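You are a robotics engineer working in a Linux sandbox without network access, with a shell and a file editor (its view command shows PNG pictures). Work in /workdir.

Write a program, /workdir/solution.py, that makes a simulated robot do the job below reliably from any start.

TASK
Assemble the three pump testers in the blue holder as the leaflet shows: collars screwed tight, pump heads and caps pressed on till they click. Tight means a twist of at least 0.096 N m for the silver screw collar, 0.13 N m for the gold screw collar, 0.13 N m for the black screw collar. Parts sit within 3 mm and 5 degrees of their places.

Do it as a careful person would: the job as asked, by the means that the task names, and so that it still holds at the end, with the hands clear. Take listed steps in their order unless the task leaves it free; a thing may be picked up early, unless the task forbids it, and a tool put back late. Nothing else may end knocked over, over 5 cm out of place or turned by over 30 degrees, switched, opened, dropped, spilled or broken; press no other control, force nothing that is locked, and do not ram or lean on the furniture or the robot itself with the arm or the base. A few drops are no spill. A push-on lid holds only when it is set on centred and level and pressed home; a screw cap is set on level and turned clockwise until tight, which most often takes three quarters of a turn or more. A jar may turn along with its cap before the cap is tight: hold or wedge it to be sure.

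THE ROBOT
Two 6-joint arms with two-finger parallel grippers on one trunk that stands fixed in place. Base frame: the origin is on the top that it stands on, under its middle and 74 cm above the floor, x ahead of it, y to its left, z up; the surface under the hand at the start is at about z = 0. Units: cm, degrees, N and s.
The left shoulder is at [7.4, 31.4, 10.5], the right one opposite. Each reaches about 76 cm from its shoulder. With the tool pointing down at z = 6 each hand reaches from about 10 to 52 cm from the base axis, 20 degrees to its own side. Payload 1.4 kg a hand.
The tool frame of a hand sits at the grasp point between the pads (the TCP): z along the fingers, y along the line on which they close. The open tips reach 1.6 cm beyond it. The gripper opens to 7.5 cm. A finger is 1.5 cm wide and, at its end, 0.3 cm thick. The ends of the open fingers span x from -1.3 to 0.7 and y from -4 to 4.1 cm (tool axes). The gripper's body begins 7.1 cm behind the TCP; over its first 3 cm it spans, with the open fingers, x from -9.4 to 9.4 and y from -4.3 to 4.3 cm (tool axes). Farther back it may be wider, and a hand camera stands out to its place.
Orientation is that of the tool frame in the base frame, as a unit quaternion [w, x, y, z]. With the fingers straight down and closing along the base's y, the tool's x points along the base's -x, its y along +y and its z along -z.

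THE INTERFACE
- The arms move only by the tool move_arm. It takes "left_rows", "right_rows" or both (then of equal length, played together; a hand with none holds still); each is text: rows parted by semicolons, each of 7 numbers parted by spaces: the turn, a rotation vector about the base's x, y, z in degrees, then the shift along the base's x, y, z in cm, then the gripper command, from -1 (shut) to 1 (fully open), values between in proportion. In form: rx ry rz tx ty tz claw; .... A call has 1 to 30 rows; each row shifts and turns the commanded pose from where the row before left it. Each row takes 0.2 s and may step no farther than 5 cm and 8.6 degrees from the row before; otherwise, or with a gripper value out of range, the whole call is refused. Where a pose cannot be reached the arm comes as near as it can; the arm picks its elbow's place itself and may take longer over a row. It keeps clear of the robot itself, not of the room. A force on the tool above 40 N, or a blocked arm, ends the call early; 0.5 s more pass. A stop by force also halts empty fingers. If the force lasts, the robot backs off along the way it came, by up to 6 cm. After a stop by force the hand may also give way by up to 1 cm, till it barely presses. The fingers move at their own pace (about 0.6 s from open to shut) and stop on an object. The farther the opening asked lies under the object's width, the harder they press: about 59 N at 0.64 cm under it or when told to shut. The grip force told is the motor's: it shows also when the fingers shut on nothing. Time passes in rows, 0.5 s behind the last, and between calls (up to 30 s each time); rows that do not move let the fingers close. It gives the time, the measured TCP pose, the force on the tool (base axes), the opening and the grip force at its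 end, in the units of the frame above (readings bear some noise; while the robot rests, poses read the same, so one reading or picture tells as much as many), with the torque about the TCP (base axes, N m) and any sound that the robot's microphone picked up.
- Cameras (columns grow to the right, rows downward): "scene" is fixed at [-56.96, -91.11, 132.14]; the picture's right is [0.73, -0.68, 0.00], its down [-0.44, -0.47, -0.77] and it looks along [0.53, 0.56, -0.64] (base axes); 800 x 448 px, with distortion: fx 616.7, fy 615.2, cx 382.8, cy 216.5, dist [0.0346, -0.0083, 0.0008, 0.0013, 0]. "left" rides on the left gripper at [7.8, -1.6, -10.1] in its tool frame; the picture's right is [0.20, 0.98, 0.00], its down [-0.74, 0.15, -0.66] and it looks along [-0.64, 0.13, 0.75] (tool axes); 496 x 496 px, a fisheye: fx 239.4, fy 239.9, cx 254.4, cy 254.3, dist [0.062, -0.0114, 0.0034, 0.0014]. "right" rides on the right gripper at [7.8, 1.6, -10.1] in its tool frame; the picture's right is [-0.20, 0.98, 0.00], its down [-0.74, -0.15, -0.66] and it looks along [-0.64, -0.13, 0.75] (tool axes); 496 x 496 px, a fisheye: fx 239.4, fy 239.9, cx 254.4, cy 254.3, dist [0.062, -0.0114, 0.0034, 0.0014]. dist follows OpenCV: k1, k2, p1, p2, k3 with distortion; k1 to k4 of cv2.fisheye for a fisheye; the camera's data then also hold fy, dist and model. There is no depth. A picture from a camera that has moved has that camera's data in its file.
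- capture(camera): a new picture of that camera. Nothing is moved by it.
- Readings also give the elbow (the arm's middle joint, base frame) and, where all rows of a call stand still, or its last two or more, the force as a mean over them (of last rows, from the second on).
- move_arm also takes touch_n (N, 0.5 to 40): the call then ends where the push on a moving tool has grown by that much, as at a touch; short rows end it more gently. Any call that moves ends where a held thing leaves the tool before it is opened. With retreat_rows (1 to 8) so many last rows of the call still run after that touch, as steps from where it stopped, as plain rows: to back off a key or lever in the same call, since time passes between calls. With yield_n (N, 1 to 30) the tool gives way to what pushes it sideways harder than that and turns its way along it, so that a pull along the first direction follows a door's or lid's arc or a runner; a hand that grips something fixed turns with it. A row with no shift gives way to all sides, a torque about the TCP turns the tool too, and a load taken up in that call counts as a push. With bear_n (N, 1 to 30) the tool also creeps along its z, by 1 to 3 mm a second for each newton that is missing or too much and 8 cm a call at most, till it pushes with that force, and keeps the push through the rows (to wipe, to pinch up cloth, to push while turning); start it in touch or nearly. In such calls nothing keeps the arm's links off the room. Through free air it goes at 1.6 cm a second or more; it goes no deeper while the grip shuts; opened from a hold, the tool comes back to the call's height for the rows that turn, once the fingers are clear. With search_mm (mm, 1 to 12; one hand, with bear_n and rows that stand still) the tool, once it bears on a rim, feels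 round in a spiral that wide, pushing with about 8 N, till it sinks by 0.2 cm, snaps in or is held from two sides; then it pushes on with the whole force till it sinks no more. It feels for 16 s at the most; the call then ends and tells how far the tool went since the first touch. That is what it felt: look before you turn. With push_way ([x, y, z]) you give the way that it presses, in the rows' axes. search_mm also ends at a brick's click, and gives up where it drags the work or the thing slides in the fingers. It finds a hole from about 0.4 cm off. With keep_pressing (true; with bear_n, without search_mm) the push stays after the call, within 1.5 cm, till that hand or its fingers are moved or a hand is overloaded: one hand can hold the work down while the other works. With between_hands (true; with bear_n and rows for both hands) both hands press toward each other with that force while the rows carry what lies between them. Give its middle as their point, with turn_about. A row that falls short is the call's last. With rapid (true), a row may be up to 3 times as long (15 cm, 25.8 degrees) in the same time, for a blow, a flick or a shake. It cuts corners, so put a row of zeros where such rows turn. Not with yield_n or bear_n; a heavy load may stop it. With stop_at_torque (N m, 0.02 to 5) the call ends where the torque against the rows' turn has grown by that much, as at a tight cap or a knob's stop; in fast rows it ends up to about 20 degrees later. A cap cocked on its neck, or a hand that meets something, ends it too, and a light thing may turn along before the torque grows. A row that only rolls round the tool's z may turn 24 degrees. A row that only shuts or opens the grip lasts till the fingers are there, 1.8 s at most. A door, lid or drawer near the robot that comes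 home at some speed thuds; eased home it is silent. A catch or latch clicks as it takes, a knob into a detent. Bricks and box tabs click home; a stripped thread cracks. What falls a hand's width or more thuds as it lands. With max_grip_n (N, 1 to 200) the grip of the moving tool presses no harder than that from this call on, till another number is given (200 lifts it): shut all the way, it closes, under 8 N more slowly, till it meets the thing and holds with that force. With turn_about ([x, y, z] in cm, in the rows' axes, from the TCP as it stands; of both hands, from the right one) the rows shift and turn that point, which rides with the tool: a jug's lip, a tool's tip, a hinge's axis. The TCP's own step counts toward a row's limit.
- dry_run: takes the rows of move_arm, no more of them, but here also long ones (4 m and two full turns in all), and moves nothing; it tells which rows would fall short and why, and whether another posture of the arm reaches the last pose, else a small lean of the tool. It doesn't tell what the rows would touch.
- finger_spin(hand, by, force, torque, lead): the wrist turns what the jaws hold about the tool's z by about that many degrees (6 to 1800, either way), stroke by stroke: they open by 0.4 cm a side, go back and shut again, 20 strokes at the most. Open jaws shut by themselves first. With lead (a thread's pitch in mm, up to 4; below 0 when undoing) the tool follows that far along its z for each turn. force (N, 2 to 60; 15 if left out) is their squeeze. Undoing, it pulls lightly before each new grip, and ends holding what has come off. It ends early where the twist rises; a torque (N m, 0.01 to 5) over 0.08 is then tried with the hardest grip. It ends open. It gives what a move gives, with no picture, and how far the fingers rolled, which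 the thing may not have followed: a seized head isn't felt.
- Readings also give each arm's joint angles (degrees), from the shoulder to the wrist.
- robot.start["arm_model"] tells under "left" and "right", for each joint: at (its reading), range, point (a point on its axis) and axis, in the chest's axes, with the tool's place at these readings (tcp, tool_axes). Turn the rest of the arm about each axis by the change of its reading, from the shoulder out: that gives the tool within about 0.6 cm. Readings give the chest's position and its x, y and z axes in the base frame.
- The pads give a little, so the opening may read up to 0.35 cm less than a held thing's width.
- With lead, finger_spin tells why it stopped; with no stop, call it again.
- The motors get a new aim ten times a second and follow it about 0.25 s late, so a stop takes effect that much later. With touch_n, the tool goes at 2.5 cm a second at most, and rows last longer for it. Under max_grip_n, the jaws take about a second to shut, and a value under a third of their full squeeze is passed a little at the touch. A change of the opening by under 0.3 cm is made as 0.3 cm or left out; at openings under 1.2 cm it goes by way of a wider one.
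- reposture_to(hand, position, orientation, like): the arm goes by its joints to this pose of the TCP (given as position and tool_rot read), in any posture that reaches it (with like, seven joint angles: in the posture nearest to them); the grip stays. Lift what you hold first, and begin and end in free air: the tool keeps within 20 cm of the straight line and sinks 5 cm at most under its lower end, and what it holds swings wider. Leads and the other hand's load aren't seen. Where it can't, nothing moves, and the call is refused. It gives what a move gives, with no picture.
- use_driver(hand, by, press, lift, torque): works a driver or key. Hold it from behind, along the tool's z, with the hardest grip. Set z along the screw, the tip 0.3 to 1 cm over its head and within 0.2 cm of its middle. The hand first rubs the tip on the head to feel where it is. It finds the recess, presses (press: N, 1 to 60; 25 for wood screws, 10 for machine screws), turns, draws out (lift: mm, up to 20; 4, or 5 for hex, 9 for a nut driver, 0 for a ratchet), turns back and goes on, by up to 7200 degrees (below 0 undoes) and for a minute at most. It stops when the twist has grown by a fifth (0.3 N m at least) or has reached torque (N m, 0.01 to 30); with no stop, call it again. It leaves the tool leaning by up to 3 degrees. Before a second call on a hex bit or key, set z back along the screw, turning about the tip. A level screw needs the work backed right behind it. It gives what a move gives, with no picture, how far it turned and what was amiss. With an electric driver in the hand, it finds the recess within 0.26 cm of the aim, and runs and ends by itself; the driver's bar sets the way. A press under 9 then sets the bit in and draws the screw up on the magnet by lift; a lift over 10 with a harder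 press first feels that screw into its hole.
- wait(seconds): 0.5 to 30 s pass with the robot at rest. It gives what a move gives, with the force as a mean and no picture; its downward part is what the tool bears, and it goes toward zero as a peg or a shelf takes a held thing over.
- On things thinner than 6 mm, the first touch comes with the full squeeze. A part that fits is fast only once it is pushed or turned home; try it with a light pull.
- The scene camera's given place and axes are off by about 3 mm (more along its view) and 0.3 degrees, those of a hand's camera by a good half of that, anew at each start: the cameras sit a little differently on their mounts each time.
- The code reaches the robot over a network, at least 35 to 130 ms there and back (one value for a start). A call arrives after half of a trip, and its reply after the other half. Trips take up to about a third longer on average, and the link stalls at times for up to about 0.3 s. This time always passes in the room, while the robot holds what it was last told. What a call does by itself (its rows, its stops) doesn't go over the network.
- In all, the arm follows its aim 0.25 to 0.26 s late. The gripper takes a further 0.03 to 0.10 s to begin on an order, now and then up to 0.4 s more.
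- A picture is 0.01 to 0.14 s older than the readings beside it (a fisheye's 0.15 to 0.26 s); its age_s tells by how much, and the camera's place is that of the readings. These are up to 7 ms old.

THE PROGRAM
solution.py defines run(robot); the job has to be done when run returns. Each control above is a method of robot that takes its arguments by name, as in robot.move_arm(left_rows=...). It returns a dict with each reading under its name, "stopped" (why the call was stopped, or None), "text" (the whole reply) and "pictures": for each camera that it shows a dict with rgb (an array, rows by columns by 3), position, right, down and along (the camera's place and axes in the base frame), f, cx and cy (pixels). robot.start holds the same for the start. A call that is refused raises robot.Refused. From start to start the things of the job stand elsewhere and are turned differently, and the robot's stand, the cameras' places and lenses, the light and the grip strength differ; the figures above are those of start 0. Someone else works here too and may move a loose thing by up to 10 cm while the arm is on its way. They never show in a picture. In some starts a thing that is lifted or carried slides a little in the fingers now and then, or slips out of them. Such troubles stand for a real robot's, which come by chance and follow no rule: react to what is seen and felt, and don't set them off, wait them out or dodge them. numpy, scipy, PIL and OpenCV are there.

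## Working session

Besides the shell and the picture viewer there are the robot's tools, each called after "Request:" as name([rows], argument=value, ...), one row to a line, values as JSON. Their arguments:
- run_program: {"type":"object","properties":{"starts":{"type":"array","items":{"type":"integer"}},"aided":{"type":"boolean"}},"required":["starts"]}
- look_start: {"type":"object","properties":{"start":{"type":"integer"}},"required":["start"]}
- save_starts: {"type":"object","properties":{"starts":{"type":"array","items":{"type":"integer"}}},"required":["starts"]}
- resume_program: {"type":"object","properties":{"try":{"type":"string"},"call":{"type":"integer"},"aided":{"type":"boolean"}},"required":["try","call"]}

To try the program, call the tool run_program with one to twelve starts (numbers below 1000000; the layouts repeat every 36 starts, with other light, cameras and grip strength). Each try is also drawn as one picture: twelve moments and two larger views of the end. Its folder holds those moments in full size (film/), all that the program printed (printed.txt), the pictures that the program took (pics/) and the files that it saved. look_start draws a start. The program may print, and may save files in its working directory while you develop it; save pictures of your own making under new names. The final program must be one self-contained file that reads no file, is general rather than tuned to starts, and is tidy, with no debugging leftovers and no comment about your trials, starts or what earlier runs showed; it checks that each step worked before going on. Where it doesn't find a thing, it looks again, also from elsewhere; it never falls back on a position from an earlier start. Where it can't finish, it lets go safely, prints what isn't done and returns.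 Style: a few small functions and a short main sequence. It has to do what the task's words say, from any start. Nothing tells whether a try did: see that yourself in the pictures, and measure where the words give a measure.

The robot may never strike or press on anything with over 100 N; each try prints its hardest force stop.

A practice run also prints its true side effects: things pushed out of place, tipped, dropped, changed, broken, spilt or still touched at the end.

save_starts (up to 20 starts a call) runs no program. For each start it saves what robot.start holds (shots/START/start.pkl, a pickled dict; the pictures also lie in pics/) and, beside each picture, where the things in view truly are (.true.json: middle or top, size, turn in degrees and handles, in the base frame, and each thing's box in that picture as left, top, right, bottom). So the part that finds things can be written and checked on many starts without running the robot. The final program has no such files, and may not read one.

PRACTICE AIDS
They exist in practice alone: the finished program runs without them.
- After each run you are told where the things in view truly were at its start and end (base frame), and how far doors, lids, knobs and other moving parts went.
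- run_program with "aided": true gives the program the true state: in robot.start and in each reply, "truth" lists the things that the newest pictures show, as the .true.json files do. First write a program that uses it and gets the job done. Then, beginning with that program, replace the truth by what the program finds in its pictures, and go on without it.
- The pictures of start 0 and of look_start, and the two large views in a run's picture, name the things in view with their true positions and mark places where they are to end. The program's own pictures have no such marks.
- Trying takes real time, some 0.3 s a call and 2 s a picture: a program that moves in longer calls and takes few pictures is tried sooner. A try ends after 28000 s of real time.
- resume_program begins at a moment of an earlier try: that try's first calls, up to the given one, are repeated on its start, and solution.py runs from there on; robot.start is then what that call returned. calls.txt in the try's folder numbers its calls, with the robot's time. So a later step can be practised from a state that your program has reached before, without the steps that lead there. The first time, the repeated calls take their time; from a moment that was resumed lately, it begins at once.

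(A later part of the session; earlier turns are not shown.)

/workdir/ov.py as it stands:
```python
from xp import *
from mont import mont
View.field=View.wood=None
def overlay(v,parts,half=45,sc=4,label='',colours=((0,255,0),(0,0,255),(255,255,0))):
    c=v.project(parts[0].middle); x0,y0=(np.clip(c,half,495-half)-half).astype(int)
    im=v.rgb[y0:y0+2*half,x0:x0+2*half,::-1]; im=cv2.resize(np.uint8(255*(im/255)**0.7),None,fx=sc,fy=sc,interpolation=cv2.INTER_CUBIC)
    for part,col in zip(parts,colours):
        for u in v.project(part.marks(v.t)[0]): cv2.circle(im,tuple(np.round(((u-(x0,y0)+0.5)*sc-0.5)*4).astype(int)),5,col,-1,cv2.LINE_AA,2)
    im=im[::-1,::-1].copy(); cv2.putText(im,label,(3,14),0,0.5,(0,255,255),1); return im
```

```bash
cd /workdir; awk 'NR%6==1' mem.txt | head -30; pkill -f "seq 1 200"; awk '/PICK cleanser head/{f=1} f' runs/031_start67/trace.txt | head -80 | cut -c1-210
```

```text
16:28:22 342 1 0.73 0.85 0.47 3/124 8558
16:34:23 1768 25 1.42 1.94 1.09 1/155 8671
16:40:23 1751 25 0.12 0.70 0.79 2/156 8728
16:46:23 1815 25 0.24 0.33 0.58 2/155 8782
16:52:23 1597 21 0.37 0.28 0.46 1/153 8848
16:58:23 1377 17 0.34 0.19 0.35 1/146 8912
17:04:23 1438 17 0.21 0.26 0.33 5/147 8968
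17:10:24 639 6 0.04 0.14 0.25 2/133 9041
17:16:24 285 1 0.00 0.04 0.16 2/126 9217
17:22:24 285 1 0.00 0.00 0.09 2/124 9272
[818 1334] PICK cleanser head left at [12.5  27.08  0.8 ] grasp 0 pitch -35 spin 22 score 0.02  T-B [ 0.15 -0.05  0.  ] tilt 0/0
[819 1352]    travel left [12.98 27.28  5.84] miss [ 0.12 -0.24 -0.49] q [  6.49  -0.5  136.11  78.3   98.11 -17.9 ]
[821 1353] look approach left
[821 1353]   fit locate cleanser head score 0.85 paint 0.79 moved [ 0.36 -0.12  0.  ] rot [0. 0. 0.] T-B [-0.21  0.07  0.  ] (along 0.17 across 0.15) tilt 0/0
[822 1355]    settle approach [13.33 27.16  5.84] miss [-0.17 -0.13 -0.02] rot [-0.07 -0.06  0.11] lines 1 bias [-0.41 -0.75 -0.4   0.76  0.35 -0.03]
[827 1368]    settle approach [13.33 27.16  1.84] miss [-0.26 -0.02 -0.11] rot [ 0.1   0.45 -0.05] lines 5 bias [-0.44 -0.55  1.1   0.09  0.23  0.14]
[828 1370]    grip pick (0, 55) w 1.66 f 50.0
[830 1370] look measure_hold left
[830 1370]   fit measure_hold cleanser head score 0.61 paint 0.78 moved [ 0.02 -0.01 -0.  ] rot [0. 0. 0.] T-B [-0.3  -0.08 -0.  ] (along 0.31 across 0.04) tilt 0/0
[830 1370]   HOLD cleanser head held [-0.59 -0.02  1.96] T-B [-0.3  -0.08  0.  ] (along 0.30 across 0.04) tilt 0/0
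[831 1372]    line shift [13.42 27.27  5.94] f 0 miss [0.62 0.12 0.7 ] rot [ 0.2  -0.42  0.22] F [-0.3  0.8 -1.9] w 1.66 
[832 1379]    travel left [30.8   9.5  17.34] miss [ 0.76 -0.59  1.01] q [-63.92   5.49 101.83  75.23  56.22  80.29]
[834 1380] look carry left
[834 1380]   fit check_hold cleanser head score 0.53 paint 0.59 moved [-0.03  0.01 -0.12] rot [-1.43  2.45  0.01] T-B [-0.12  0.1   0.33] (along -0.06 across -0.15) tilt 1/4
[834 1380]   fit check_hold cleanser head score 0.51 paint 0.61 moved [-0.05 -0.03  0.57] rot [-4.    6.86  0.04] T-B [-0.1   0.13 -0.36] (along -0.02 across -0.16) tilt 1/9
[835 1382]    grip insert (0, 55) w 1.66 f 49.8
[837 1387]    settle gauge [30.8   9.5  16.64] miss [ 0.19 -0.29  0.49] rot [-0.6  -0.19 -0.  ] lines 2 bias [-0.14 -0.05 -0.4   1.36 -0.06 -0.02]
[839 1388] look gauge left
[839 1388]   as_seen gauge shift [ 0.05 -0.    0.22] edges 78 
[841 1393]    settle gauge [31.09  9.1  16.87] miss [ 0.05 -0.3   0.18] rot [-0.56 -0.19 -0.14] lines 2 bias [-0.23  0.07 -1.18  1.34  0.02  0.05]
[844 1398]    lower gauge -> 0.29 at [ 0.07 -0.    0.29] F [-0.4 -2.   2.5] TRUE [-0.06  0.32  0.8 ] tilt 2
[845 1400]    line gauge [31.09  9.1  16.05] f 0 miss [-0.08 -0.03  0.02] rot [-0.33  0.26 -0.02] F [ 0.3 -2.7  0.8] w 1.66 
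[845 1400]   GAUGE cleanser head e -0.51 TRUE [-0.11  0.39  1.3 ] tilt 2
[846 1402]    settle peck [30.56  9.36 15.94] miss [-0.04  0.05  0.13] rot [-0.2  -0.09  0.05] lines 1 bias [-0.24 -0.07 -1.18  1.4   0.03  0.01]
[848 1406]    lower peck -> 0.80 at [ 0.24 -0.07  0.8 ] F [ 1.1 -1.9  2.3] TRUE [-0.21 -0.23  0.8 ] tilt 3
[848 1406]   PECK cleanser head gate 0.80 -> -0.00 False at [ 0.24 -0.07] TRUE [-0.21 -0.23  0.8 ] tilt 3
[849 1407]    line feel_in [30.56  9.36 15.94] f 0 miss [-0.12  0.03  0.03] rot [-0.38  0.28 -0.16] F [ 1.2 -4.8  1.6] w 1.66 
[851 1412]    settle peck [30.33  9.23 15.94] miss [-0.03  0.   -0.06] rot [ 0.13 -0.01 -0.1 ] lines 2 bias [-0.13 -0.08 -1.2   1.29 -0.04  0.07]
[853 1415]    lower peck -> 0.79 at [0.13 0.01 0.79] F [ 0.2 -0.1  1.9] TRUE [-0.62 -0.12  0.8 ] tilt 2
[853 1415]   PECK cleanser head gate 0.80 -> -0.01 False at [-0.13  0.01] TRUE [-0.62 -0.12  0.8 ] tilt 2
[855 1416] look feel_in left
[855 1416]   fit check_hold cleanser head score 0.22 paint 0.62 moved [0.01 0.02 0.  ] rot [ 1.1  -1.91  0.01] T-B [-0.25 -0.01  0.29] (along -0.22 across -0.11) tilt 2/3
[855 1416]   fit check_hold cleanser head score 0.52 paint 0.61 moved [ 0.03  0.01 -0.41] rot [ 2.11 -3.65  0.02] T-B [-0.26 -0.01  0.71] (along -0.23 across -0.12) tilt 2/5
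[855 1416]   SLID
[856 1418]    lower insert -> 0.40 at [ 0.35 -0.09  0.4 ] F [-0.5 -1.   0.5] TRUE [-0.43 -0.24  0.8 ] tilt 1
[856 1418]   INSERTED cleanser head left e -0.51 at [-0.24 -0.1  -0.12] hops 2 TRUE [-0.43 -0.24  0.8 ] tilt 1
[857 1419]    push press f 6 at [30.48  9.42 15.36] miss [0.11 0.09 0.13] rot [ 0.16 -0.36  0.02] F [ 0.4 -1.3  5.8] w 1.66 
[858 1420]    push press f 9 at [30.45  9.44 15.3 ] miss [0.14 0.07 0.06] rot [ 0.19 -0.48 -0.09] F [-0.3  0.4  7.6] w 1.66 
[859 1421]    push press f 12 at [30.44  9.44 15.25] miss [0.15 0.07 0.06] rot [ 0.27 -0.56 -0.13] F [-1.6  0.1 11.5] w 1.66 
[860 1422]    push press f 15 at [30.4   9.38 15.22] miss [0.2  0.13 0.04] rot [ 0.25 -0.63 -0.02] F [ 0.4  1.  14.8] w 1.66 
[861 1423]    push press f 18 at [30.39  9.4  15.18] miss [0.21 0.11 0.04] rot [ 0.34 -0.72 -0.16] F [-0.1 -1.2 17.7] w 1.66 
[862 1424]    push press f 21 at [30.37  9.45 15.1 ] miss [0.23 0.06 0.09] rot [ 0.31 -0.83 -0.29] F [-0.5  1.6 19. ] w 1.66 
[863 1425]    push press f 24 at [30.27  9.51 14.93] miss [ 0.33 -0.    0.18] rot [ 0.09 -0.95 -0.26] F [ 0.3 -0.9 24. ] w 1.66 
[864 1426]    push press f 27 at [30.26  9.46 14.73] miss [0.35 0.04 0.2 ] rot [-0.09 -1.15 -0.24] F [ 0.7 -1.6 26.7] w 1.66 
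[865 1427]    push press f 30 at [30.29  9.51 14.56] miss [ 0.32 -0.    0.18] rot [ 0.15 -1.13 -0.37] F [-0.5 -1.4 28.5] w 1.66 
[866 1428]    push press f 33 at [30.26  9.51 14.48] miss [0.34 0.01 0.09] rot [ 0.47 -1.09 -0.38] F [-1.8 -0.7 32.6] w 1.66 
[867 1429]    push press f 36 at [30.24  9.51 14.44] miss [ 0.36 -0.    0.05] rot [ 0.42 -1.12 -0.35] F [-1.  -0.5 34.2] w 1.66 
[868 1430]    push press f 39 at [30.18  9.47 14.39] miss [0.42 0.04 0.06] rot [ 0.48 -1.21 -0.34] F [-1.1  0.6 38. ] w 1.66 
[869 1431]   !! stopped in row 2 (left hand): the force on the tool passed its limit at 40 N (the readings are from after the stop); the commanded pose is now the measured one | stopped: stopped in row 2 (left 
[869 1431]    push press f 42 at [31.16 10.03 16.2 ] miss [-0.62 -0.54 -1.85] rot [-1.38  3.92 -0.3 ] F [0.1 1.4 1.7] w 1.66 
[869 1431] Trying again: the cleanser head does not click.
[870 1432]    push back_off f 0 at [30.52  9.76 15.46] miss [0.68 0.28 0.77] rot [ 1.4  -3.24 -0.06] F [-0.7  6.5 -2.4] w 1.66 
[871 1433]    grip back_off (3.2,) w 3.17 f 0.0
[872 1434]    line shift [30.4   9.64 19.79] f 0 miss [0.91 0.57 1.48] rot [ 1.78 -4.7   0.02] F [ 0.   0.9 -1.3] w 3.17 
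[872 1434] PICK cleanser head left at [31.1   9.81 13.91] grasp 0 pitch 15 spin 142 score 1.00  T-B [ -8.16   8.22 -13.01] tilt 90/2
[873 1440]    travel left [30.86  9.92 17.47] miss [1.06 0.34 0.76] q [-42.32  -1.26  96.29  62.86  84.61 -13.9 ]
[875 1441] look approach left
[875 1441]   fit locate cleanser head score 0.15 paint 0.02 moved [ 0.31 -0.62  0.  ] rot [0. 0. 0.] T-B [ -8.47   8.84 -13.01] (along 11.85 across 2.75) tilt 90/2
[877 1446]    settle approach [30.86  9.92 17.47] miss [0.9  0.24 1.43] rot [2.75 2.91 1.14] lines 2 bias [ 1.37  1.42 -2.5   2.5   0.84  1.18]
[882 1458]    settle approach [30.86  9.92 15.07] miss [ 0.4  -0.24  2.29] rot [1.56 1.86 0.26] lines 5 bias [ 1.92  2.5  -2.5   2.5   0.59  1.01]
[882 1458] Trying again: the fingers are held up on their way to the cleanser head.
[883 1459]    push back_off f 0 at [30.11 10.57 11.45] miss [ 0.29 -0.35  1.3 ] rot [ 2.17  2.7  -0.24] F [-1.3  0.1  3.4] w 3.17 
[884 1460]    line shift [30.11 10.57 15.95] f 0 miss [ 0.27 -0.21  2.26] rot [ 1.11  1.71 -0.22] F [ 1.6 -0.9  0. ] w 3.17 
[884 1460] PICK cleanser head left at [31.1   9.81 13.91] grasp 0 pitch 15 spin 75 score 1.00  T-B [ -8.16   8.22 -13.01] tilt 90/2
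[885 1464]    travel left [31.09 10.03 17.48] miss [ 0.4  -0.05  2.28] q [-37.09   6.49  90.28  73.8  106.09  54.1 ]
[887 1465] look approach left
[887 1465]   fit locate cleanser head score 0.14 paint 0.00 moved [ 0.03 -0.26  0.  ] rot [0. 0. 0.] T-B [ -8.18   8.48 -13.01] (along 7.39 across -9.05) tilt 90/2
[889 1470]    settle approach [31.09 10.03 17.48] miss [0.61 0.09 2.29] rot [ 3.11 -3.45 -0.24] lines 2 bias [ 0.42  2.5  -2.5   2.5  -0.91 -0.46]
[894 1482]    settle approach [31.09 10.03 15.08] miss [0.48 0.37 1.8 ] rot [ 1.44 -0.88  0.14] lines 5 bias [-0.75  2.5  -2.5   2.5  -2.5  -0.78]
[894 1482] Trying again: the fingers are held up on their way to the cleanser head.
[895 1483]    push back_off f 0 at [30.57  9.65 13.09] miss [0.04 0.06 0.17] rot [1.38 1.49 0.07] F [ 1.9 -1.1 12. ] w 2.89 
[896 1485]    line shift [30.57  9.65 17.59] f 0 miss [0.74 0.32 2.24] rot [ 1.57 -2.22  0.39] F [ 0.4 -0.8  0.5] w 2.89 
[896 1485] PICK cleanser head left at [31.1   9.81 13.91] grasp 0 pitch 15 spin 195 score 1.00  T-B [ -8.16   8.22 -13.01] tilt 90/2
[897 1490]    travel left [30.85  9.71 17.47] miss [0.94 0.55 2.13] q [-45.77   6.3   90.51  74.7   68.28 -69.5 ]
[899 1491] look approach left
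[899 1491]   fit locate cleanser head score 0.17 paint 0.01 moved [0.2  0.58 0.  ] rot [0. 0. 0.] T-B [ -8.36   7.64 -13.01] (along 5.05 across 9.72) tilt 90/2
[901 1496]    settle approach [30.85  9.71 17.47] miss [0.51 0.09 2.18] rot [-4.36  4.24  0.64] lines 2 bias [ 0.75  2.5  -2.5   2.5  -1.    0.72]
[906 1508]    settle approach [30.85  9.71 15.07] miss [ 0.47 -0.16  1.87] rot [-2.13  2.4   1.  ] lines 5 bias [ 2.5  2.5 -2.5  2.5  1.5  2.5]
[906 1508] Trying again: the fingers are held up on their way to the cleanser head.
[907 1509]    push back_off f 0 at [30.19  9.74 13.02] miss [0.09 0.11 0.15] rot [0.02 3.46 1.11] F [ 0.3 -1.1 11.7] w 2.87 
```

```bash
cd /workdir && for d in runs/030_start* runs/031_start*; do echo == $d; grep -B2 "SLID" $d/trace.txt | grep "fit check" | sed 's/fit check_hold//' | cut -c1-190; done
```

```text
== runs/030_start37
[1031 1810]    serum cap score 0.39 paint 0.35 moved [ 0.05 -0.04  0.12] rot [-1.55 -2.62  0.15] T-B [-0.21 -0.    0.16] (along 0.18 across -0.11) tilt 6/4
[1031 1810]    serum cap score 0.58 paint 0.34 moved [ 0.14 -0.08  0.16] rot [-3.84 -6.47  0.38] T-B [-0.29  0.04  0.12] (along 0.27 across -0.12) tilt 6/4
== runs/030_start62
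[155 298]    foundation bottle score 0.35 paint 0.45 moved [0.07 0.   0.08] rot [0. 0. 0.] T-B [-0.2   0.23  0.52] (along 0.23 across -0.20) tilt 1/1
[155 298]    foundation bottle score 0.45 paint 0.45 moved [-0.    0.07  0.46] rot [ 2.75  0.02 -0.04] T-B [-0.13  0.16  0.15] (along 0.16 across -0.13) tilt 1/4
== runs/031_start42
[760 1285]    serum head score 0.19 paint 0.22 moved [-0.07  0.06 -0.23] rot [-0.42  0.41 -0.01] T-B [-0.19 -0.32  0.22] (along -0.36 across 0.09) tilt 1/1
[760 1285]    serum head score 0.30 paint 0.07 moved [0.13 0.13 0.67] rot [ 17.19 -16.83   0.38] T-B [-0.38 -0.39 -0.68] (along -0.54 across -0.01) tilt 1/24
[763 1289]    serum head score 0.24 paint 0.26 moved [ 0.08 -0.01  0.07] rot [-1.91  0.25 -0.03] T-B [-0.19 -0.68 -0.47] (along -0.70 across -0.11) tilt 24/2
[763 1289]    serum head score 0.45 paint 0.18 moved [0.01 0.03 0.59] rot [-20.11   2.61  -0.37] T-B [-0.12 -0.72 -0.98] (along -0.73 across -0.04) tilt 24/20
[766 1292]    serum head score 0.30 paint 0.02 moved [ 0.11 -0.05  0.08] rot [-0.63  0.36 -0.01] T-B [-0.35 -0.31 -1.28] (along -0.44 across -0.17) tilt 4/2
[766 1292]    serum head score 0.38 paint 0.18 moved [0.13 0.23 0.12] rot [-16.92   9.56  -0.34] T-B [-0.37 -0.6  -1.31] (along -0.70 across -0.05) tilt 4/20
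== runs/031_start46
[1050 1822]    foundation head score 0.20 paint 0.65 moved [-0.05  0.05  0.19] rot [ 2.94 -0.8  -0.01] T-B [-0.05  0.22  0.18] (along -0.20 across 0.11) tilt 2/5
[1050 1822]    foundation head score 0.35 paint 0.61 moved [-0.01 -0.04  0.79] rot [-3.68  1.    0.02] T-B [-0.09  0.3  -0.42] (along -0.27 across 0.16) tilt 2/2
[1053 1824]    foundation head score 0.33 paint 0.61 moved [ 0.03 -0.01  0.06] rot [ 1.24 -0.34 -0.  ] T-B [-0.1   0.28 -0.47] (along -0.24 across 0.17) tilt 5/2
[1053 1824]    foundation head score 0.50 paint 0.50 moved [-0.02 -0.07  1.04] rot [22.23 -6.16 -0.01] T-B [-0.06  0.34 -1.45] (along -0.31 across 0.14) tilt 5/24
== runs/031_start52
== runs/031_start62
[173 323]    foundation bottle score 0.32 paint 0.35 moved [0.04 0.05 0.23] rot [1.71 0.02 0.01] T-B [-0.12  0.35  0.33] (along 0.35 across -0.11) tilt 1/2
[173 323]    foundation bottle score 0.40 paint 0.41 moved [ 0.   -0.13  0.43] rot [-4.75 -0.05 -0.02] T-B [-0.08  0.52  0.13] (along 0.52 across -0.07) tilt 1/5
[919 1596]    cleanser head score 0.25 paint 0.56 moved [-0.02  0.03 -0.01] rot [1.16 2.82 0.01] T-B [-0.33 -0.    0.11] (along 0.30 across -0.13) tilt 1/3
[919 1596]    cleanser head score 0.32 paint 0.55 moved [-0.04  0.02  0.  ] rot [2.11 5.11 0.02] T-B [-0.3   0.01  0.1 ] (along 0.28 across -0.11) tilt 1/6
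[1085 1910]    cleanser head score 0.20 paint 0.43 moved [0.03 0.03 0.18] rot [ 2.14  2.17 -0.  ] T-B [-0.21  0.23 -0.38] (along 0.31 across 0.02) tilt 179/2
[1085 1910]    cleanser head score 0.31 paint 0.47 moved [ 0.  -0.  -0.4] rot [ 0.88  0.89 -0.  ] T-B [-0.18  0.26  0.2 ] (along 0.30 across 0.06) tilt 179/1
== runs/031_start67
[205 358]    serum bottle score 0.40 paint 0.59 moved [-0.03 -0.06 -0.07] rot [-0.01  2.41  0.02] T-B [-0.1  -0.14 -0.27] (along 0.10 across -0.15) tilt 0/4
[205 358]    serum bottle score 0.51 paint 0.60 moved [ 0.01  0.   -0.34] rot [ 0.   -0.75 -0.01] T-B [-0.14 -0.21  0.  ] (along 0.14 across -0.20) tilt 0/1
[855 1416]    cleanser head score 0.22 paint 0.62 moved [0.01 0.02 0.  ] rot [ 1.1  -1.91  0.01] T-B [-0.25 -0.01  0.29] (along -0.22 across -0.11) tilt 2/3
[855 1416]    cleanser head score 0.52 paint 0.61 moved [ 0.03  0.01 -0.41] rot [ 2.11 -3.65  0.02] T-B [-0.26 -0.01  0.71] (along -0.23 across -0.12) tilt 2/5
== runs/031_start72
[771 1287]    serum head score 0.21 paint 0.53 moved [ 0.02 -0.03  0.11] rot [-0.4   0.69 -0.  ] T-B [-0.37 -0.21  0.18] (along 0.43 across -0.00) tilt 1/1
[771 1287]    serum head score 0.31 paint 0.54 moved [-0.01 -0.01  0.15] rot [-1.53  2.65 -0.  ] T-B [-0.34 -0.24  0.14] (along 0.41 across -0.04) tilt 1/3
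```

```bash
cd /workdir && for d in runs/031_start46 runs/031_start62; do echo == $d; grep -B3 -A5 "passed its limit" $d/trace.txt | cut -c1-200; done
```

```text
== runs/031_start46
[1147 1994]    push press f 30 at [32.01  8.12 11.47] miss [-0.06 -0.15  0.31] rot [ 0.24 -1.02 -0.54] F [ 2.4  1.1 28.2] w 1.5 
[1148 1994]    push press f 33 at [31.99  8.13 11.28] miss [-0.04 -0.16  0.2 ] rot [ 0.1  -1.12 -0.44] F [ 2.7  2.3 31.4] w 1.5 
[1149 1996]    push press f 36 at [32.03  8.2  11.07] miss [-0.08 -0.23  0.21] rot [-0.05 -1.15 -0.18] F [ 4.7  0.7 37.2] w 1.5 
[1150 1997]   !! stopped in row 2 (left hand): the force on the tool passed its limit at 41 N (the readings are from after the stop); the commanded pose is now the measured one | stopped: stopped in r
[1150 1997]    push press f 39 at [32.74  8.99 12.74] miss [-0.84 -1.05 -1.7 ] rot [-2.69  2.58  0.31] F [0.3 0.9 4.4] w 1.53 
[1150 1997] Trying again: the foundation head does not click.
[1151 1998]    push back_off f 0 at [32.74  8.99 12.64] miss [0.01 0.   0.11] rot [ 0.68 -0.4  -0.31] F [ 1.9 -2.1  5.9] w 1.5 
[1152 1999]   !! heard: thud | stopped: None
[1152 1999]    grip back_off (3.2,) w 3.21 f 0.1
== runs/031_start62
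[929 1608]    push press f 30 at [30.4  10.08 14.05] miss [ 0.48 -0.34  0.07] rot [-1.04 -0.98  0.25] F [ 1.7 -3.3 31.2] w 1.65 
[930 1609]    push press f 33 at [30.35 10.09 13.96] miss [ 0.53 -0.35  0.11] rot [-1.13 -1.18  0.38] F [-0.1 -2.  32.1] w 1.65 
[931 1610]    push press f 36 at [30.33 10.07 13.91] miss [ 0.56 -0.34  0.06] rot [-1.22 -1.14  0.45] F [ 2.5 -4.1 38.2] w 1.65 
[932 1611]   !! stopped in row 2 (left hand): the force on the tool passed its limit at 40 N (the readings are from after the stop); the commanded pose is now the measured one | stopped: stopped in ro
[932 1611]    push press f 39 at [31.08  9.54 14.97] miss [-0.24  0.22 -1.07] rot [0.73 1.54 0.12] F [-1.  -0.1  4.3] w 1.65 
[932 1611] Trying again: the cleanser head does not click.
[933 1612]    push back_off f 0 at [30.85  9.86 14.92] miss [ 0.24 -0.33  0.06] rot [-0.43 -0.63  0.61] F [ 0.6 -1.8  7.2] w 1.65 
[934 1613]    grip back_off (3.2,) w 3.15 f 0.1
[935 1615]    line shift [30.51 10.15 18.87] f 0 miss [ 1.04 -1.09  1.37] rot [-2.22 -2.58  1.13] F [-1.6  1.1 -2.6] w 3.15 
--
[1093 1918]    push press f 24 at [30.75 10.37 15.3 ] miss [ 0.07 -0.06  0.03] rot [-0.5  -0.42  0.06] F [-0.5  1.7 23.2] w 1.65 
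[1094 1919]    push press f 27 at [30.7  10.46 14.89] miss [ 0.12 -0.16  0.42] rot [-1.06 -1.1  -0.02] F [-1.4  0.3 23. ] w 1.65 
[1095 1920]    push press f 30 at [30.28 10.84 14.15] miss [ 0.57 -0.56  0.74] rot [-2.26 -2.1   0.08] F [-2.4  1.4 25.7] w 1.65 
[1096 1921]   !! stopped in row 2 (left hand): the force on the tool passed its limit at 40 N (the readings are from after the stop); the commanded pose is now the measured one | stopped: stopped in r
[1096 1921]    push press f 33 at [28.62 12.18 11.59] miss [ 2.33 -2.    2.56] rot [-8.08 -9.02  0.07] F [ 1.2 -0.4  0.8] w 1.65 
[1096 1921] Trying again: the cleanser head does not click.
[1096 1921] DEV ABORT
[1096 1921] sbo0 fbo2 cbo3 spu0 fpu0 cpu0 fco0 cco2 sco0 fhe0 cpu 117
```

```bash
cd /workdir && awk '/PICK cleanser head/{f=1} f' runs/031_start62/trace.txt | grep -E "PICK|HOLD|GAUGE|PECK|INSERTED|as_seen|lower insert|lower gauge|SLID|Trying" | head -60 | cut -c1-170
```

```text
[725 1242] PICK cleanser head left at [22.25 40.8   0.8 ] grasp 0 pitch 15 spin 0 score 0.99  T-B [0.04 0.05 0.  ] tilt 0/0
[735 1262]   HOLD cleanser head held [ 0.31 -0.04  1.99] T-B [-0.12  0.06 -0.05] (along 0.12 across 0.06) tilt 0/0
[744 1276]   as_seen gauge shift [ 0.16 -0.13  0.22] edges 40 
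[749 1287]    lower gauge -> -0.08 at [-0.15 -0.07 -0.08] F [-0.9 -0.4  2.5] TRUE [-0.03  0.07  0.1 ] tilt 1
[750 1288]   GAUGE cleanser head e -0.88 TRUE [-0.03  0.07  0.3 ] tilt 1
[754 1297]   PECK cleanser head gate 0.80 -> 0.02 False at [-0.01  0.05] TRUE [-0.27 -0.14  0.2 ] tilt 1
[759 1307]   PECK cleanser head gate 0.80 -> 0.10 False at [-0.19 -0.02] TRUE [-0.54 -0.25  0.2 ] tilt 1
[766 1318]   PECK cleanser head gate 0.80 -> 0.05 False at [0.12 0.07] TRUE [-0.18 -0.1   0.1 ] tilt 2
[771 1328]   PECK cleanser head gate 0.80 -> 0.03 False at [0.04 0.14] TRUE [-0.27 -0.14  0.2 ] tilt 1
[776 1338]   PECK cleanser head gate 0.80 -> 0.12 False at [-0.24 -0.02] TRUE [-0.54 -0.25  0.2 ] tilt 2
[781 1348]   PECK cleanser head gate 0.80 -> -0.00 False at [0.17 0.18] TRUE [-0.08 -0.06  0.1 ] tilt 1
[787 1357]   PECK cleanser head gate 0.80 -> 0.04 False at [-0.01  0.07] TRUE [-0.27 -0.13  0.2 ] tilt 2
[792 1367]   PECK cleanser head gate 0.80 -> 0.05 False at [-0.11  0.16] TRUE [-0.45 -0.22  0.2 ] tilt 2
[797 1378]   PECK cleanser head gate 0.80 -> 0.10 False at [-0.4  -0.12] TRUE [-0.73 -0.33  0.2 ] tilt 2
[802 1388]   PECK cleanser head gate 0.80 -> 0.01 False at [0.29 0.18] TRUE [ 0.01 -0.02  0.1 ] tilt 2
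[808 1397]   PECK cleanser head gate 0.80 -> 0.50 False at [0.31 0.12] TRUE [-0.04 -0.14  0.6 ] tilt 2
[813 1408]   PECK cleanser head gate 0.80 -> 0.08 False at [-0.41 -0.06] TRUE [-0.64 -0.29  0.2 ] tilt 2
[818 1418]   PECK cleanser head gate 0.80 -> 0.01 False at [0.27 0.17] TRUE [ 0.01 -0.02  0.1 ] tilt 2
[823 1428]   PECK cleanser head gate 0.80 -> -0.00 False at [0.16 0.34] TRUE [-0.21 -0.01  0.1 ] tilt 2
[830 1439]   PECK cleanser head gate 0.80 -> 0.10 False at [-0.2  -0.12] TRUE [-0.5  -0.34  0.2 ] tilt 3
[835 1450]   PECK cleanser head gate 0.80 -> 0.02 False at [-0.01  0.28] TRUE [-0.31 -0.05  0.2 ] tilt 1
[840 1460]   PECK cleanser head gate 0.80 -> 0.09 False at [-0.39 -0.12] TRUE [-0.73 -0.33  0.2 ] tilt 2
[845 1470]   PECK cleanser head gate 0.80 -> 0.00 False at [0.32 0.34] TRUE [-0.03  0.07  0.1 ] tilt 2
[852 1482]   PECK cleanser head gate 0.80 -> 0.05 False at [ 0.05 -0.12] TRUE [-0.19 -0.32  0.2 ] tilt 3
[857 1492]   PECK cleanser head gate 0.80 -> 0.11 False at [-0.38  0.15] TRUE [-0.68 -0.2   0.2 ] tilt 2
[862 1502]   PECK cleanser head gate 0.80 -> 0.09 False at [-0.47 -0.09] TRUE [-0.77 -0.24  0.2 ] tilt 2
[867 1513]   PECK cleanser head gate 0.80 -> 0.01 False at [0.37 0.31] TRUE [ 0.01 -0.02  0.1 ] tilt 2
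[873 1522]   PECK cleanser head gate 0.80 -> 0.52 False at [ 0.39 -0.04] TRUE [ 0.09 -0.2   0.6 ] tilt 2
[874 1523] Trying again: the cleanser head does not go in.
[888 1545] PICK cleanser head left at [27.37 -5.29  0.8 ] grasp 0 pitch 15 spin 0 score 0.99  T-B [ 0.12 -0.06  0.  ] tilt 0/0
[896 1558]   HOLD cleanser head held [ 0.26 -0.05  2.17] T-B [0.09 0.12 0.01] (along 0.11 across 0.10) tilt 0/0
[904 1569]   as_seen gauge shift [-0.03  0.02 -0.01] edges 94 
[908 1578]    lower gauge -> 0.64 at [-0.01  0.01  0.64] F [ 0.5 -0.3  2.3] TRUE [0.3  0.41 0.8 ] tilt 2
[909 1579]   GAUGE cleanser head e -0.16 TRUE [0.4  0.37 0.9 ] tilt 1
[912 1585]   PECK cleanser head gate 0.80 -> 0.00 False at [-0.1  -0.09] TRUE [ 0.08 -0.14  0.8 ] tilt 2
[917 1594]   PECK cleanser head gate 0.80 -> -0.63 True at [-0.2   0.12] TRUE [-0.07  0.03  0.1 ] tilt 1
[919 1596]   SLID
[920 1598]    lower insert -> 0.20 at [0.18 0.1  0.2 ] F [-1.   0.5  3. ] TRUE [ 0.02 -0.01  0.2 ] tilt 7
[920 1598]   INSERTED cleanser head left e -0.16 at [-0.25  0.1   0.04] hops 1 TRUE [ 0.02 -0.01  0.2 ] tilt 7
[932 1611] Trying again: the cleanser head does not click.
[935 1615] PICK cleanser head left at [31.21  9.56 13.83] grasp 0 pitch 15 spin 52 score 1.00  T-B [-0.32 -0.   -0.03] tilt 0/1
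[945 1638] Trying again: the fingers are held up on their way to the cleanser head.
[947 1641] PICK cleanser head left at [31.26  9.74 13.83] grasp 0 pitch 15 spin 278 score 0.99  T-B [  5.23   2.91 -13.03] tilt 180/1
[957 1666] Trying again: the fingers are held up on their way to the cleanser head.
[959 1668] PICK cleanser head right at [31.26  9.74 13.83] grasp 0 pitch 25 spin 45 score 0.86  T-B [  5.23   2.91 -13.03] tilt 180/1
[966 1689] Trying again: the cleanser head is gone.
[972 1697]   as_seen shows shift [ 0.08 -0.01  0.13] edges 66 
[976 1709]   as_seen shows shift [-0.06  0.03 -0.08] edges 100 
[1000 1739] PICK cleanser head left at [36.5  12.55  0.8 ] grasp 0 pitch 10 spin 0 score 0.58  T-B [-0.01  0.1   0.  ] tilt 180/0
[1003 1746] Trying again: the cleanser head is not where it was.
[1029 1780] PICK cleanser head left at [36.5  12.55  0.8 ] grasp 0 pitch 5 spin 352 score 0.38  T-B [-0.01  0.1   0.  ] tilt 180/0
[1042 1835]   HOLD cleanser head held [-0.31 -0.24  1.66] T-B [-0.1   0.18 -0.13] (along 0.13 across 0.16) tilt 180/0
[1051 1848]   as_seen gauge shift [-0.05 -0.01 -0.08] edges 75 
[1054 1854]    lower gauge -> 1.06 at [0.07 0.09 1.06] F [-1.7  1.5  0. ] TRUE [0.3  0.55 0.8 ] tilt 179
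[1055 1856]   GAUGE cleanser head e 0.26 TRUE [0.3 0.7 1.2] tilt 179
[1059 1865]   PECK cleanser head gate 0.80 -> 0.04 False at [-0.06  0.07] TRUE [0.23 0.06 0.8 ] tilt 179
[1063 1872]   PECK cleanser head gate 0.80 -> 0.02 False at [-0.37  0.1 ] TRUE [-0.12 -0.02  0.8 ] tilt 179
[1070 1884]   PECK cleanser head gate 0.80 -> 0.04 False at [ 0.26 -0.03] TRUE [ 0.51 -0.09  0.8 ] tilt 179
[1075 1894]   PECK cleanser head gate 0.80 -> 0.01 False at [-0.2   0.28] TRUE [0.01 0.27 0.8 ] tilt 179
[1079 1902]   PECK cleanser head gate 0.80 -> 0.04 False at [-0.2  -0.19] TRUE [ 0.09 -0.08  0.8 ] tilt 179
```

```bash
cd /workdir && python n6.py 030_start62 030_start37 031_start67 031_start42 031_start52 031_start72 031_start46 031_start62; cat runs/031_start*/trace.txt | grep "INSERTED.*head" | cut -c1-150
```

```text
bottle 24 e -0.12+-0.24 across 0.08+-0.11 true ledge 2.63+-0.05 hops [ 1  0  0  1  0  0  2  0  0  0  0  2  0  6  0  1  2  0  0  0 12  0  2  3]
   along = 0.01 e + -0.07  resid 0.24 (raw -0.07+-0.24)
pump 24 e 0.00+-0.00 across 0.02+-0.06 true ledge 0.00+-0.00 hops [0 0 0 0 0 0 0 0 0 0 0 0 0 0 0 0 0 0 0 0 0 0 0 0]
   along 0.06+-0.13
collar 24 e -0.13+-0.21 across -0.01+-0.13 true ledge 3.85+-0.28 hops [1 3 2 1 2 1 0 0 0 0 0 0 5 0 2 0 2 2 2 0 0 0 2 0]
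   along = 0.27 e + 0.01  resid 0.21 (raw -0.03+-0.22)
head 22 e -0.20+-0.24 across 0.04+-0.15 true ledge 0.74+-0.23 hops [ 0  0  8  2  0  0  2  0  2  2  0  2  0  0  0  0  0  2 12  0  1  6]
   along = 0.47 e + 0.01  resid 0.12 (raw -0.09+-0.16)
cap 12 e -0.03+-0.05 across 0.01+-0.08 true ledge 4.32+-0.04 hops [ 0  3  0  0  1  1  0  0  4  0 18  0]
   along = 1.32 e + -0.16  resid 0.17 (raw -0.20+-0.19)
[738 1255]   INSERTED foundation head left e -0.07 at [-0.06  0.04  0.04] hops 2 TRUE [ 0.  -0.   0.1] tilt 1
[971 1701]   INSERTED serum head left e -0.21 at [-0.33 -0.16 -0.07] hops 0 TRUE [-0.02  0.1   0.1 ] tilt 1
[1021 1779]   INSERTED cleanser head left e -0.07 at [-0.1   0.18  0.05] hops 2 TRUE [ 0.06 -0.06  0.1 ] tilt 2
[1138 1984]   INSERTED foundation head left e 0.00 at [ 0.51 -0.15  0.19] hops 12 TRUE [ 0.92 -0.06 -0.9 ] tilt 20
[890 1514]   INSERTED serum head left e -0.05 at [-0.11  0.01  0.08] hops 0 TRUE [-0.12  0.04  0.1 ] tilt 1
[944 1600]   INSERTED foundation head left e 0.06 at [0.11 0.11 0.16] hops 2 TRUE [-0.   0.1  0.1] tilt 1
[985 1664]   INSERTED cleanser head right e -0.13 at [-0.31  0.03 -0.01] hops 0 TRUE [-0.11 -0.01  0.1 ] tilt 1
[715 1232]   INSERTED foundation head left e -0.25 at [-0.21  0.11 -0.14] hops 0 TRUE [-0.1  -0.01  0.1 ] tilt 2
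[920 1598]   INSERTED cleanser head left e -0.16 at [-0.25  0.1   0.04] hops 1 TRUE [ 0.02 -0.01  0.2 ] tilt 7
[1086 1912]   INSERTED cleanser head left e 0.26 at [0.19 0.23 0.69] hops 6 TRUE [0.44 0.27 0.8 ] tilt 178
[771 1270]   INSERTED foundation head left e 0.10 at [0.08 0.23 0.2 ] hops 2 TRUE [0.  0.  0.1] tilt 2
[809 1326]   INSERTED serum head left e -0.22 at [-0.29 -0.08 -0.12] hops 0 TRUE [ 0.05 -0.09  0.1 ] tilt 2
[856 1418]   INSERTED cleanser head left e -0.51 at [-0.24 -0.1  -0.12] hops 2 TRUE [-0.43 -0.24  0.8 ] tilt 1
[772 1289]   INSERTED serum head left e -0.39 at [-0.35 -0.07 -0.09] hops 0 TRUE [-0.  -0.   0.1] tilt 3
[815 1351]   INSERTED foundation head left e -0.39 at [-0.42  0.01 -0.26] hops 0 TRUE [ 0.  -0.   0.1] tilt 1
[855 1409]   INSERTED cleanser head left e -0.58 at [-0.43  0.2  -0.45] hops 0 TRUE [-0.  -0.   0.1] tilt 2
```

```bash
cd /workdir && F='PICK|HOLD|GAUGE|PECK|INSERTED|as_seen gauge|lower insert|lower gauge|SLID|Trying'; awk '/PICK serum bottle/{f=1} /PICK.*pump/{f=0} f' runs/031_start46/trace.txt | grep -E "$F" | cut -c1-150; echo;  awk '/PICK cleanser bottle/{f=1} /DONE cleanser bottle/{f=0} f' runs/031_start52/trace.txt | grep -E "$F" | cut -c1-150; echo; awk '/PICK cleanser collar/{f=1} /Trying/{f=0} f' runs/031_start52/trace.txt | grep -E "$F" | head -14| cut -c1-150; echo; awk '/PICK cleanser collar/{f=1} /DONE/{f=0} f' runs/031_start46/trace.txt | grep -E "$F" | cut -c1-150 | awk '/PECK/{n++; if(n>8 && n<22) next} 1'
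```

```text
[171 306] PICK serum bottle left at [ 24.   -26.82   4.1 ] grasp 0 pitch 40 spin 180 score 0.68  T-B [-0.07  0.1   0.  ] tilt 0/0
[184 339]   HOLD serum bottle held [3.1  0.04 4.54] T-B [ 0.24 -0.78 -0.19] (along -0.81 across -0.11) tilt 1/0
[193 355]   as_seen gauge shift [-0.23 -0.13 -0.01] edges 76 
[196 362]    lower gauge -> 2.89 at [-0.36 -0.13  2.89] F [ 0.  -0.8  2. ] TRUE [-0.79  0.47  2.6 ] tilt 1
[197 363]   GAUGE serum bottle e 0.29 TRUE [-0.49  0.81  2.7 ] tilt 1
[201 371]   PECK serum bottle gate 2.60 -> -0.05 False at [-0.52 -0.1 ] TRUE [-0.78 -0.22  2.6 ] tilt 1
[207 383]   PECK serum bottle gate 2.60 -> -0.02 False at [-0.81 -0.25] TRUE [-1.08 -0.34  2.6 ] tilt 1
[214 394]   PECK serum bottle gate 2.60 -> -0.06 False at [-0.31 -0.09] TRUE [-0.58 -0.22  2.6 ] tilt 1
[218 402]   PECK serum bottle gate 2.60 -> -0.02 False at [-0.37  0.15] TRUE [-0.69  0.09  2.6 ] tilt 0
[222 410]   PECK serum bottle gate 2.60 -> -0.03 False at [-0.48 -0.35] TRUE [-0.78 -0.42  2.6 ] tilt 1
[227 420]   PECK serum bottle gate 2.60 -> -0.08 False at [0.16 0.25] TRUE [-0.18  0.09  2.6 ] tilt 0
[235 433]   PECK serum bottle gate 2.60 -> -0.03 False at [-0.35 -0.51] TRUE [-0.68 -0.44  2.6 ] tilt 1
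[240 442]   PECK serum bottle gate 2.60 -> -0.06 False at [-0.83  0.11] TRUE [-1.08 -0.02  2.6 ] tilt 1
[245 452]   PECK serum bottle gate 2.60 -> -0.04 False at [-0.81 -0.46] TRUE [-1.08 -0.54  2.6 ] tilt 1
[251 464]   PECK serum bottle gate 2.60 -> -0.07 False at [-0.15 -0.  ] TRUE [-0.48 -0.01  2.6 ] tilt 1
[258 475]   PECK serum bottle gate 2.60 -> -0.04 False at [-0.21 -0.4 ] TRUE [-0.48 -0.44  2.6 ] tilt 1
[263 484]   PECK serum bottle gate 2.60 -> -0.07 False at [-1.01 -0.09] TRUE [-1.28 -0.22  2.6 ] tilt 1
[270 498]   PECK serum bottle gate 2.60 -> -1.22 True at [ 0.4  -0.07] TRUE [ 0.01 -0.1   1.4 ] tilt 0
[276 507]    lower insert -> 0.04 at [-0.25 -0.05  0.04] F [-0.5  0.1  4.4] TRUE [-0.08 -0.1   0.  ] tilt 0
[276 507]   INSERTED serum bottle left e 0.29 at [ 0.38 -0.05  0.33] hops 12 TRUE [-0.08 -0.1   0.  ] tilt 0

[152 271] PICK cleanser bottle right at [ 27.   -36.39   5.3 ] grasp 0 pitch 15 spin 0 score 0.99  T-B [0.03 0.1  0.  ] tilt 0/0
[160 286]   HOLD cleanser bottle held [ 1.87 -0.03  7.98] T-B [-0.03 -0.02 -0.03] (along 0.03 across 0.00) tilt 0/0
[169 301]   as_seen gauge shift [-0.09  0.06  0.02] edges 107 
[172 308]    lower gauge -> 2.64 at [-0.16  0.11  2.64] F [2.  2.1 1.2] TRUE [-0.01  0.92  2.6 ] tilt 1
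[173 309]   GAUGE cleanser bottle e 0.04 TRUE [0.19 0.69 2.8 ] tilt 1
[178 319]   PECK cleanser bottle gate 2.60 -> -0.07 False at [-0.07  0.11] TRUE [-0.02  0.22  2.6 ] tilt 1
[183 330]   PECK cleanser bottle gate 2.60 -> -0.01 False at [-0.28  0.07] TRUE [-0.21  0.12  2.6 ] tilt 1
[190 340]   PECK cleanser bottle gate 2.60 -> -0.05 False at [0.12 0.21] TRUE [0.18 0.22 2.6 ] tilt 1
[194 348]   PECK cleanser bottle gate 2.60 -> -0.08 False at [-0.17  0.4 ] TRUE [-0.11  0.52  2.6 ] tilt 1
[200 360]   PECK cleanser bottle gate 2.60 -> -0.05 False at [-0.17  0.03] TRUE [-0.11  0.13  2.6 ] tilt 1
[205 370]   PECK cleanser bottle gate 2.60 -> -0.03 False at [-0.05  0.33] TRUE [-0.01  0.42  2.6 ] tilt 1
[215 387]   PECK cleanser bottle gate 2.60 -> -1.35 True at [ 0.04 -0.15] TRUE [-0.01 -0.    1.3 ] tilt 1
[221 396]    lower insert -> 0.02 at [-0.09  0.1   0.02] F [2.3 3.  2. ] TRUE [-0.01 -0.1   0.  ] tilt 1
[221 396]   INSERTED cleanser bottle right e 0.04 at [-0.05 -0.09  0.06] hops 6 TRUE [-0.01 -0.1   0.  ] tilt 1

[511 876] PICK cleanser collar right at [ 28.5  -16.89   0.9 ] grasp 0 pitch 15 spin 0 score 0.99  T-B [0.03 0.2  0.  ] tilt 0/0
[520 893]   HOLD cleanser collar held [ 0.37 -0.03  2.4 ] T-B [ 0.05 -0.11 -0.05] (along -0.05 across -0.11) tilt 0/0
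[528 904]   as_seen gauge shift [-0.05 -0.04 -0.06] edges 100 
[533 915]    lower gauge -> 2.99 at [-0.1   0.23  2.99] F [1.4 2.2 1.9] TRUE [-0.02  1.87  2.9 ] tilt 1
[534 916]   GAUGE cleanser collar e -0.94 TRUE [0.15 1.7  3.3 ] tilt 0
[537 923]   PECK cleanser collar gate 2.70 -> 1.31 False at [0.07 0.94] TRUE [-0.44  1.12  3.1 ] tilt 1
[541 931]   PECK cleanser collar gate 2.70 -> 1.31 False at [-0.29  0.77] TRUE [-0.72  0.98  3.2 ] tilt 1
[547 940]   PECK cleanser collar gate 2.70 -> 1.28 False at [-0.23  0.73] TRUE [-0.71  0.98  3.2 ] tilt 1
[551 948]   PECK cleanser collar gate 2.70 -> 1.22 False at [-0.33  0.69] TRUE [-0.84  0.99  3.1 ] tilt 1
[555 955]   PECK cleanser collar gate 2.70 -> 1.23 False at [-0.33  0.76] TRUE [-0.85  1.07  3.2 ] tilt 2
[559 963]   PECK cleanser collar gate 2.70 -> 1.19 False at [-0.28  0.67] TRUE [-0.85  0.98  3.1 ] tilt 1
[565 972]   PECK cleanser collar gate 2.70 -> 1.21 False at [-0.22  0.71] TRUE [-0.85  1.07  3.2 ] tilt 2
[569 979]   PECK cleanser collar gate 2.70 -> 1.15 False at [-0.4   0.69] TRUE [-0.84  1.    3.1 ] tilt 3
[573 987]   PECK cleanser collar gate 2.70 -> 1.20 False at [-0.47  0.77] TRUE [-0.94  1.05  3.1 ] tilt 4

[522 901] PICK cleanser collar right at [19.   -3.57  0.9 ] grasp 0 pitch 15 spin 22 score 0.99  T-B [-0.07  0.05  0.  ] tilt 0/0
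[526 912] Trying again: the cleanser collar is not where it was.
[541 936] PICK cleanser collar right at [15.25  5.93  0.9 ] grasp 0 pitch 15 spin 68 score 0.99  T-B [ 0.08 -0.25  0.  ] tilt 0/0
[551 960]   HOLD cleanser collar held [ 0.27 -0.13  2.26] T-B [-0.16  0.02 -0.17] (along 0.05 across 0.16) tilt 1/0
[559 971]   as_seen gauge shift [ 0.11 -0.13  0.16] edges 85 
[564 981]    lower gauge -> 3.49 at [-0.06 -0.03  3.49] F [-0.7 -0.4  1.6] TRUE [ 0.2  -1.35  3.9 ] tilt 1
[565 983]   GAUGE cleanser collar e -0.44 TRUE [ 0.2  -1.19  4.6 ] tilt 1
[571 995]   PECK cleanser collar gate 2.70 -> -0.84 True at [0.07 0.02] TRUE [-0.15  0.13  1.8 ] tilt 1
[576 1003]   PECK cleanser collar gate 1.40 -> 0.17 False at [-0.12  0.08] TRUE [-0.36  0.21  1.5 ] tilt 2
[581 1013]   PECK cleanser collar gate 1.40 -> 0.16 False at [-0.28 -0.05] TRUE [-0.51  0.06  1.5 ] tilt 1
[587 1022]   PECK cleanser collar gate 1.40 -> 0.16 False at [0.13 0.04] TRUE [-0.08  0.2   1.5 ] tilt 1
[591 1030]   PECK cleanser collar gate 1.40 -> 0.16 False at [-0.09  0.26] TRUE [-0.36  0.34  1.5 ] tilt 1
[595 1037]   PECK cleanser collar gate 1.40 -> 0.13 False at [-0.12 -0.13] TRUE [-0.36 -0.08  1.5 ] tilt 1
[600 1047]   PECK cleanser collar gate 1.40 -> 0.16 False at [0.06 0.3 ] TRUE [-0.15  0.41  1.5 ] tilt 1
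[607 1059]   PECK cleanser collar gate 1.40 -> 0.13 False at [-0.02 -0.19] TRUE [-0.22 -0.08  1.5 ] tilt 2
[675 1186]   PECK cleanser collar gate 1.40 -> 0.14 False at [-0.41 -0.14] TRUE [-0.58 -0.01  1.5 ] tilt 1
[680 1196]   PECK cleanser collar gate 1.40 -> 0.13 False at [0.47 0.24] TRUE [0.27 0.27 1.5 ] tilt 2
[686 1206]   PECK cleanser collar gate 1.40 -> 0.13 False at [ 0.56 -0.25] TRUE [ 0.34 -0.07  1.5 ] tilt 1
[687 1207] Trying again: the cleanser collar does not go in.
[700 1227] PICK cleanser collar right at [17.58 -4.32  0.9 ] grasp 0 pitch 15 spin 135 score 0.99  T-B [-0.15  0.11  0.  ] tilt 0/0
[709 1243]   HOLD cleanser collar held [ 0.32 -0.14  2.33] T-B [ 0.09 -0.2  -0.11] (along 0.18 across 0.12) tilt 0/0
[717 1254]   as_seen gauge shift [0.17 0.02 0.22] edges 51 
[722 1265]    lower gauge -> 2.70 at [0.02 0.07 2.7 ] F [2.3 1.4 1.3] TRUE [ 0.24 -1.09  3.1 ] tilt 1
[723 1266]   GAUGE cleanser collar e 0.00 TRUE [ 0.26 -1.22  3.8 ] tilt 1
[728 1277]   PECK cleanser collar gate 2.70 -> -0.89 True at [-0.05 -0.08] TRUE [0.06 0.28 2.2 ] tilt 1
[734 1286]   PECK cleanser collar gate 1.40 -> -0.65 True at [-0.2  -0.22] TRUE [-0.01  0.07  1.2 ] tilt 2
[738 1292]    lower insert -> 0.15 at [-0.12 -0.13  0.15] F [-1.9 -1.6 -1. ] TRUE [0.09 0.09 0.6 ] tilt 1
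[738 1292]   INSERTED cleanser collar right e 0.00 at [-0.22 -0.13  0.15] hops 0 TRUE [0.09 0.09 0.6 ] tilt 1
[754 1320] Trying again: the fingers do not hold the cleanser collar.
[757 1324] PICK cleanser collar right at [31.51 -0.76 11.18] grasp 0 pitch 15 spin 45 score 0.99  T-B [-0.08 -0.06  0.12] tilt 0/1
```

```bash
cd /workdir && cat db.py; cat aid.py | head -50; cat k9.py | head -40
```

```text
"""load the recorded shots of a traced run"""
import pickle,cv2,glob
from ov import *
import tr as _tr
import importlib,core
def load(run,callers=None):
    out=[]
    files=sorted((f for f in glob.glob(f'runs/{run}/pics/*.png') if '/000_' not in f),key=lambda f:int(f.split('/')[-1].split('_')[0]))
    S=pickle.load(open(f'runs/{run}/shots.pkl','rb')); files=files[len(files)-len(S):]
    for s,f in zip(S,files):
        assert f.endswith(s['arm']+'.png'); f=[f]
        if callers and s['caller'] not in callers: continue
        s['cell']=cell=_tr.unlight(s['cell']); v=View.__new__(View); v.__dict__.update(s['view']); del v.n
        v.arm=cell.arms[s['arm']=='right']; s['file']=f[0]; s['v']=v; s['run']=run
        s['p']=cell.parts[s['part']] if s['part'] is not None else None
        out.append(s)
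    return out
def pix(s):
    v=s['v']; v.rgb=cv2.imread(s['file'])[...,::-1].astype(np.float32); v.field=v.wood=None; return v
def tpos(s,part=None):
    x=s['truth'].get(aid.name(part or s['p'])); return np.array(x['centre'])-s['off'],x
from core import *
NAMES={}
for t in TESTERS:
    NAMES.update({('bottle',t):f'{t.bottle} tester bottle',('pump',t):f'{t.pump} dip tube pump',('collar',t):f'{t.colour} screw collar',('head',t):f'{t.colour} pump head',('cap',t):f'{t.colour} rimmed cap'})
def name(part): return NAMES[part.kind,part.tester]
def true_holder(T): return vec(*T['short dip tube pump']['centre'][:2],0)-vec(6.4,25,0)
def regauge(cell,T):
    h=true_holder(T); d=h[:2]-cell.holder[:2]
    cell.holder[:2]+=d
    for a in cell.arms: a.calibration[22:24]+=d
    for v in cell.views: v.R,v.t=v.arm.camera(v.motors,v.arm.calibration)
def set_part(part,x,capyaw=None):
    c=np.array(x['centre'],float); part.R=turn(2,x['yaw']*DEG); part.p=vec(c[0],c[1],0)
    if part.kind=='pump': part.p[2]=RACK_TOP
    if part.kind=='bottle': part.R=part.R@turn(2,np.pi/2)
    if part.kind=='cap':
        part.R=turn(2,x['yaw']*DEG if capyaw is None else capyaw)@turn(1,np.pi/2); part.p=vec(c[0],c[1],part.sections()[0][0])-2.5*part.R[:,2]
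def fill(cell,T):
    cell.parts=[Part(k,t) for k in KINDS for t in TESTERS]
    for p in cell.parts:
        if name(p) in T: set_part(p,T[name(p)])
    if 'tester leaflet' in T:
        x=T['tester leaflet']; yaw=(x['yaw']+90)*DEG
        cell.leaflet=vec(x['centre'][0]-9.6*np.cos(yaw),x['centre'][1]-9.6*np.sin(yaw),yaw)
    cell.unexplored=[]
from core import *
import pickle,re
o=pickle.load(open('runs/026_start8/exp.pkl','rb'))
q=np.array([x[0] for x in o])
rows=[re.search(r'short: row ([\d, ]+)',x[2]) for x in o]
bad=np.array([bool(r) and '3' in r.group(1) for r in rows])
d=own_room(q,hand_balls(1,3))
for lo in np.arange(-2,3,0.25): m=(d>=lo)&(d<lo+.25); print(lo,m.sum(),bad[m].sum())
```

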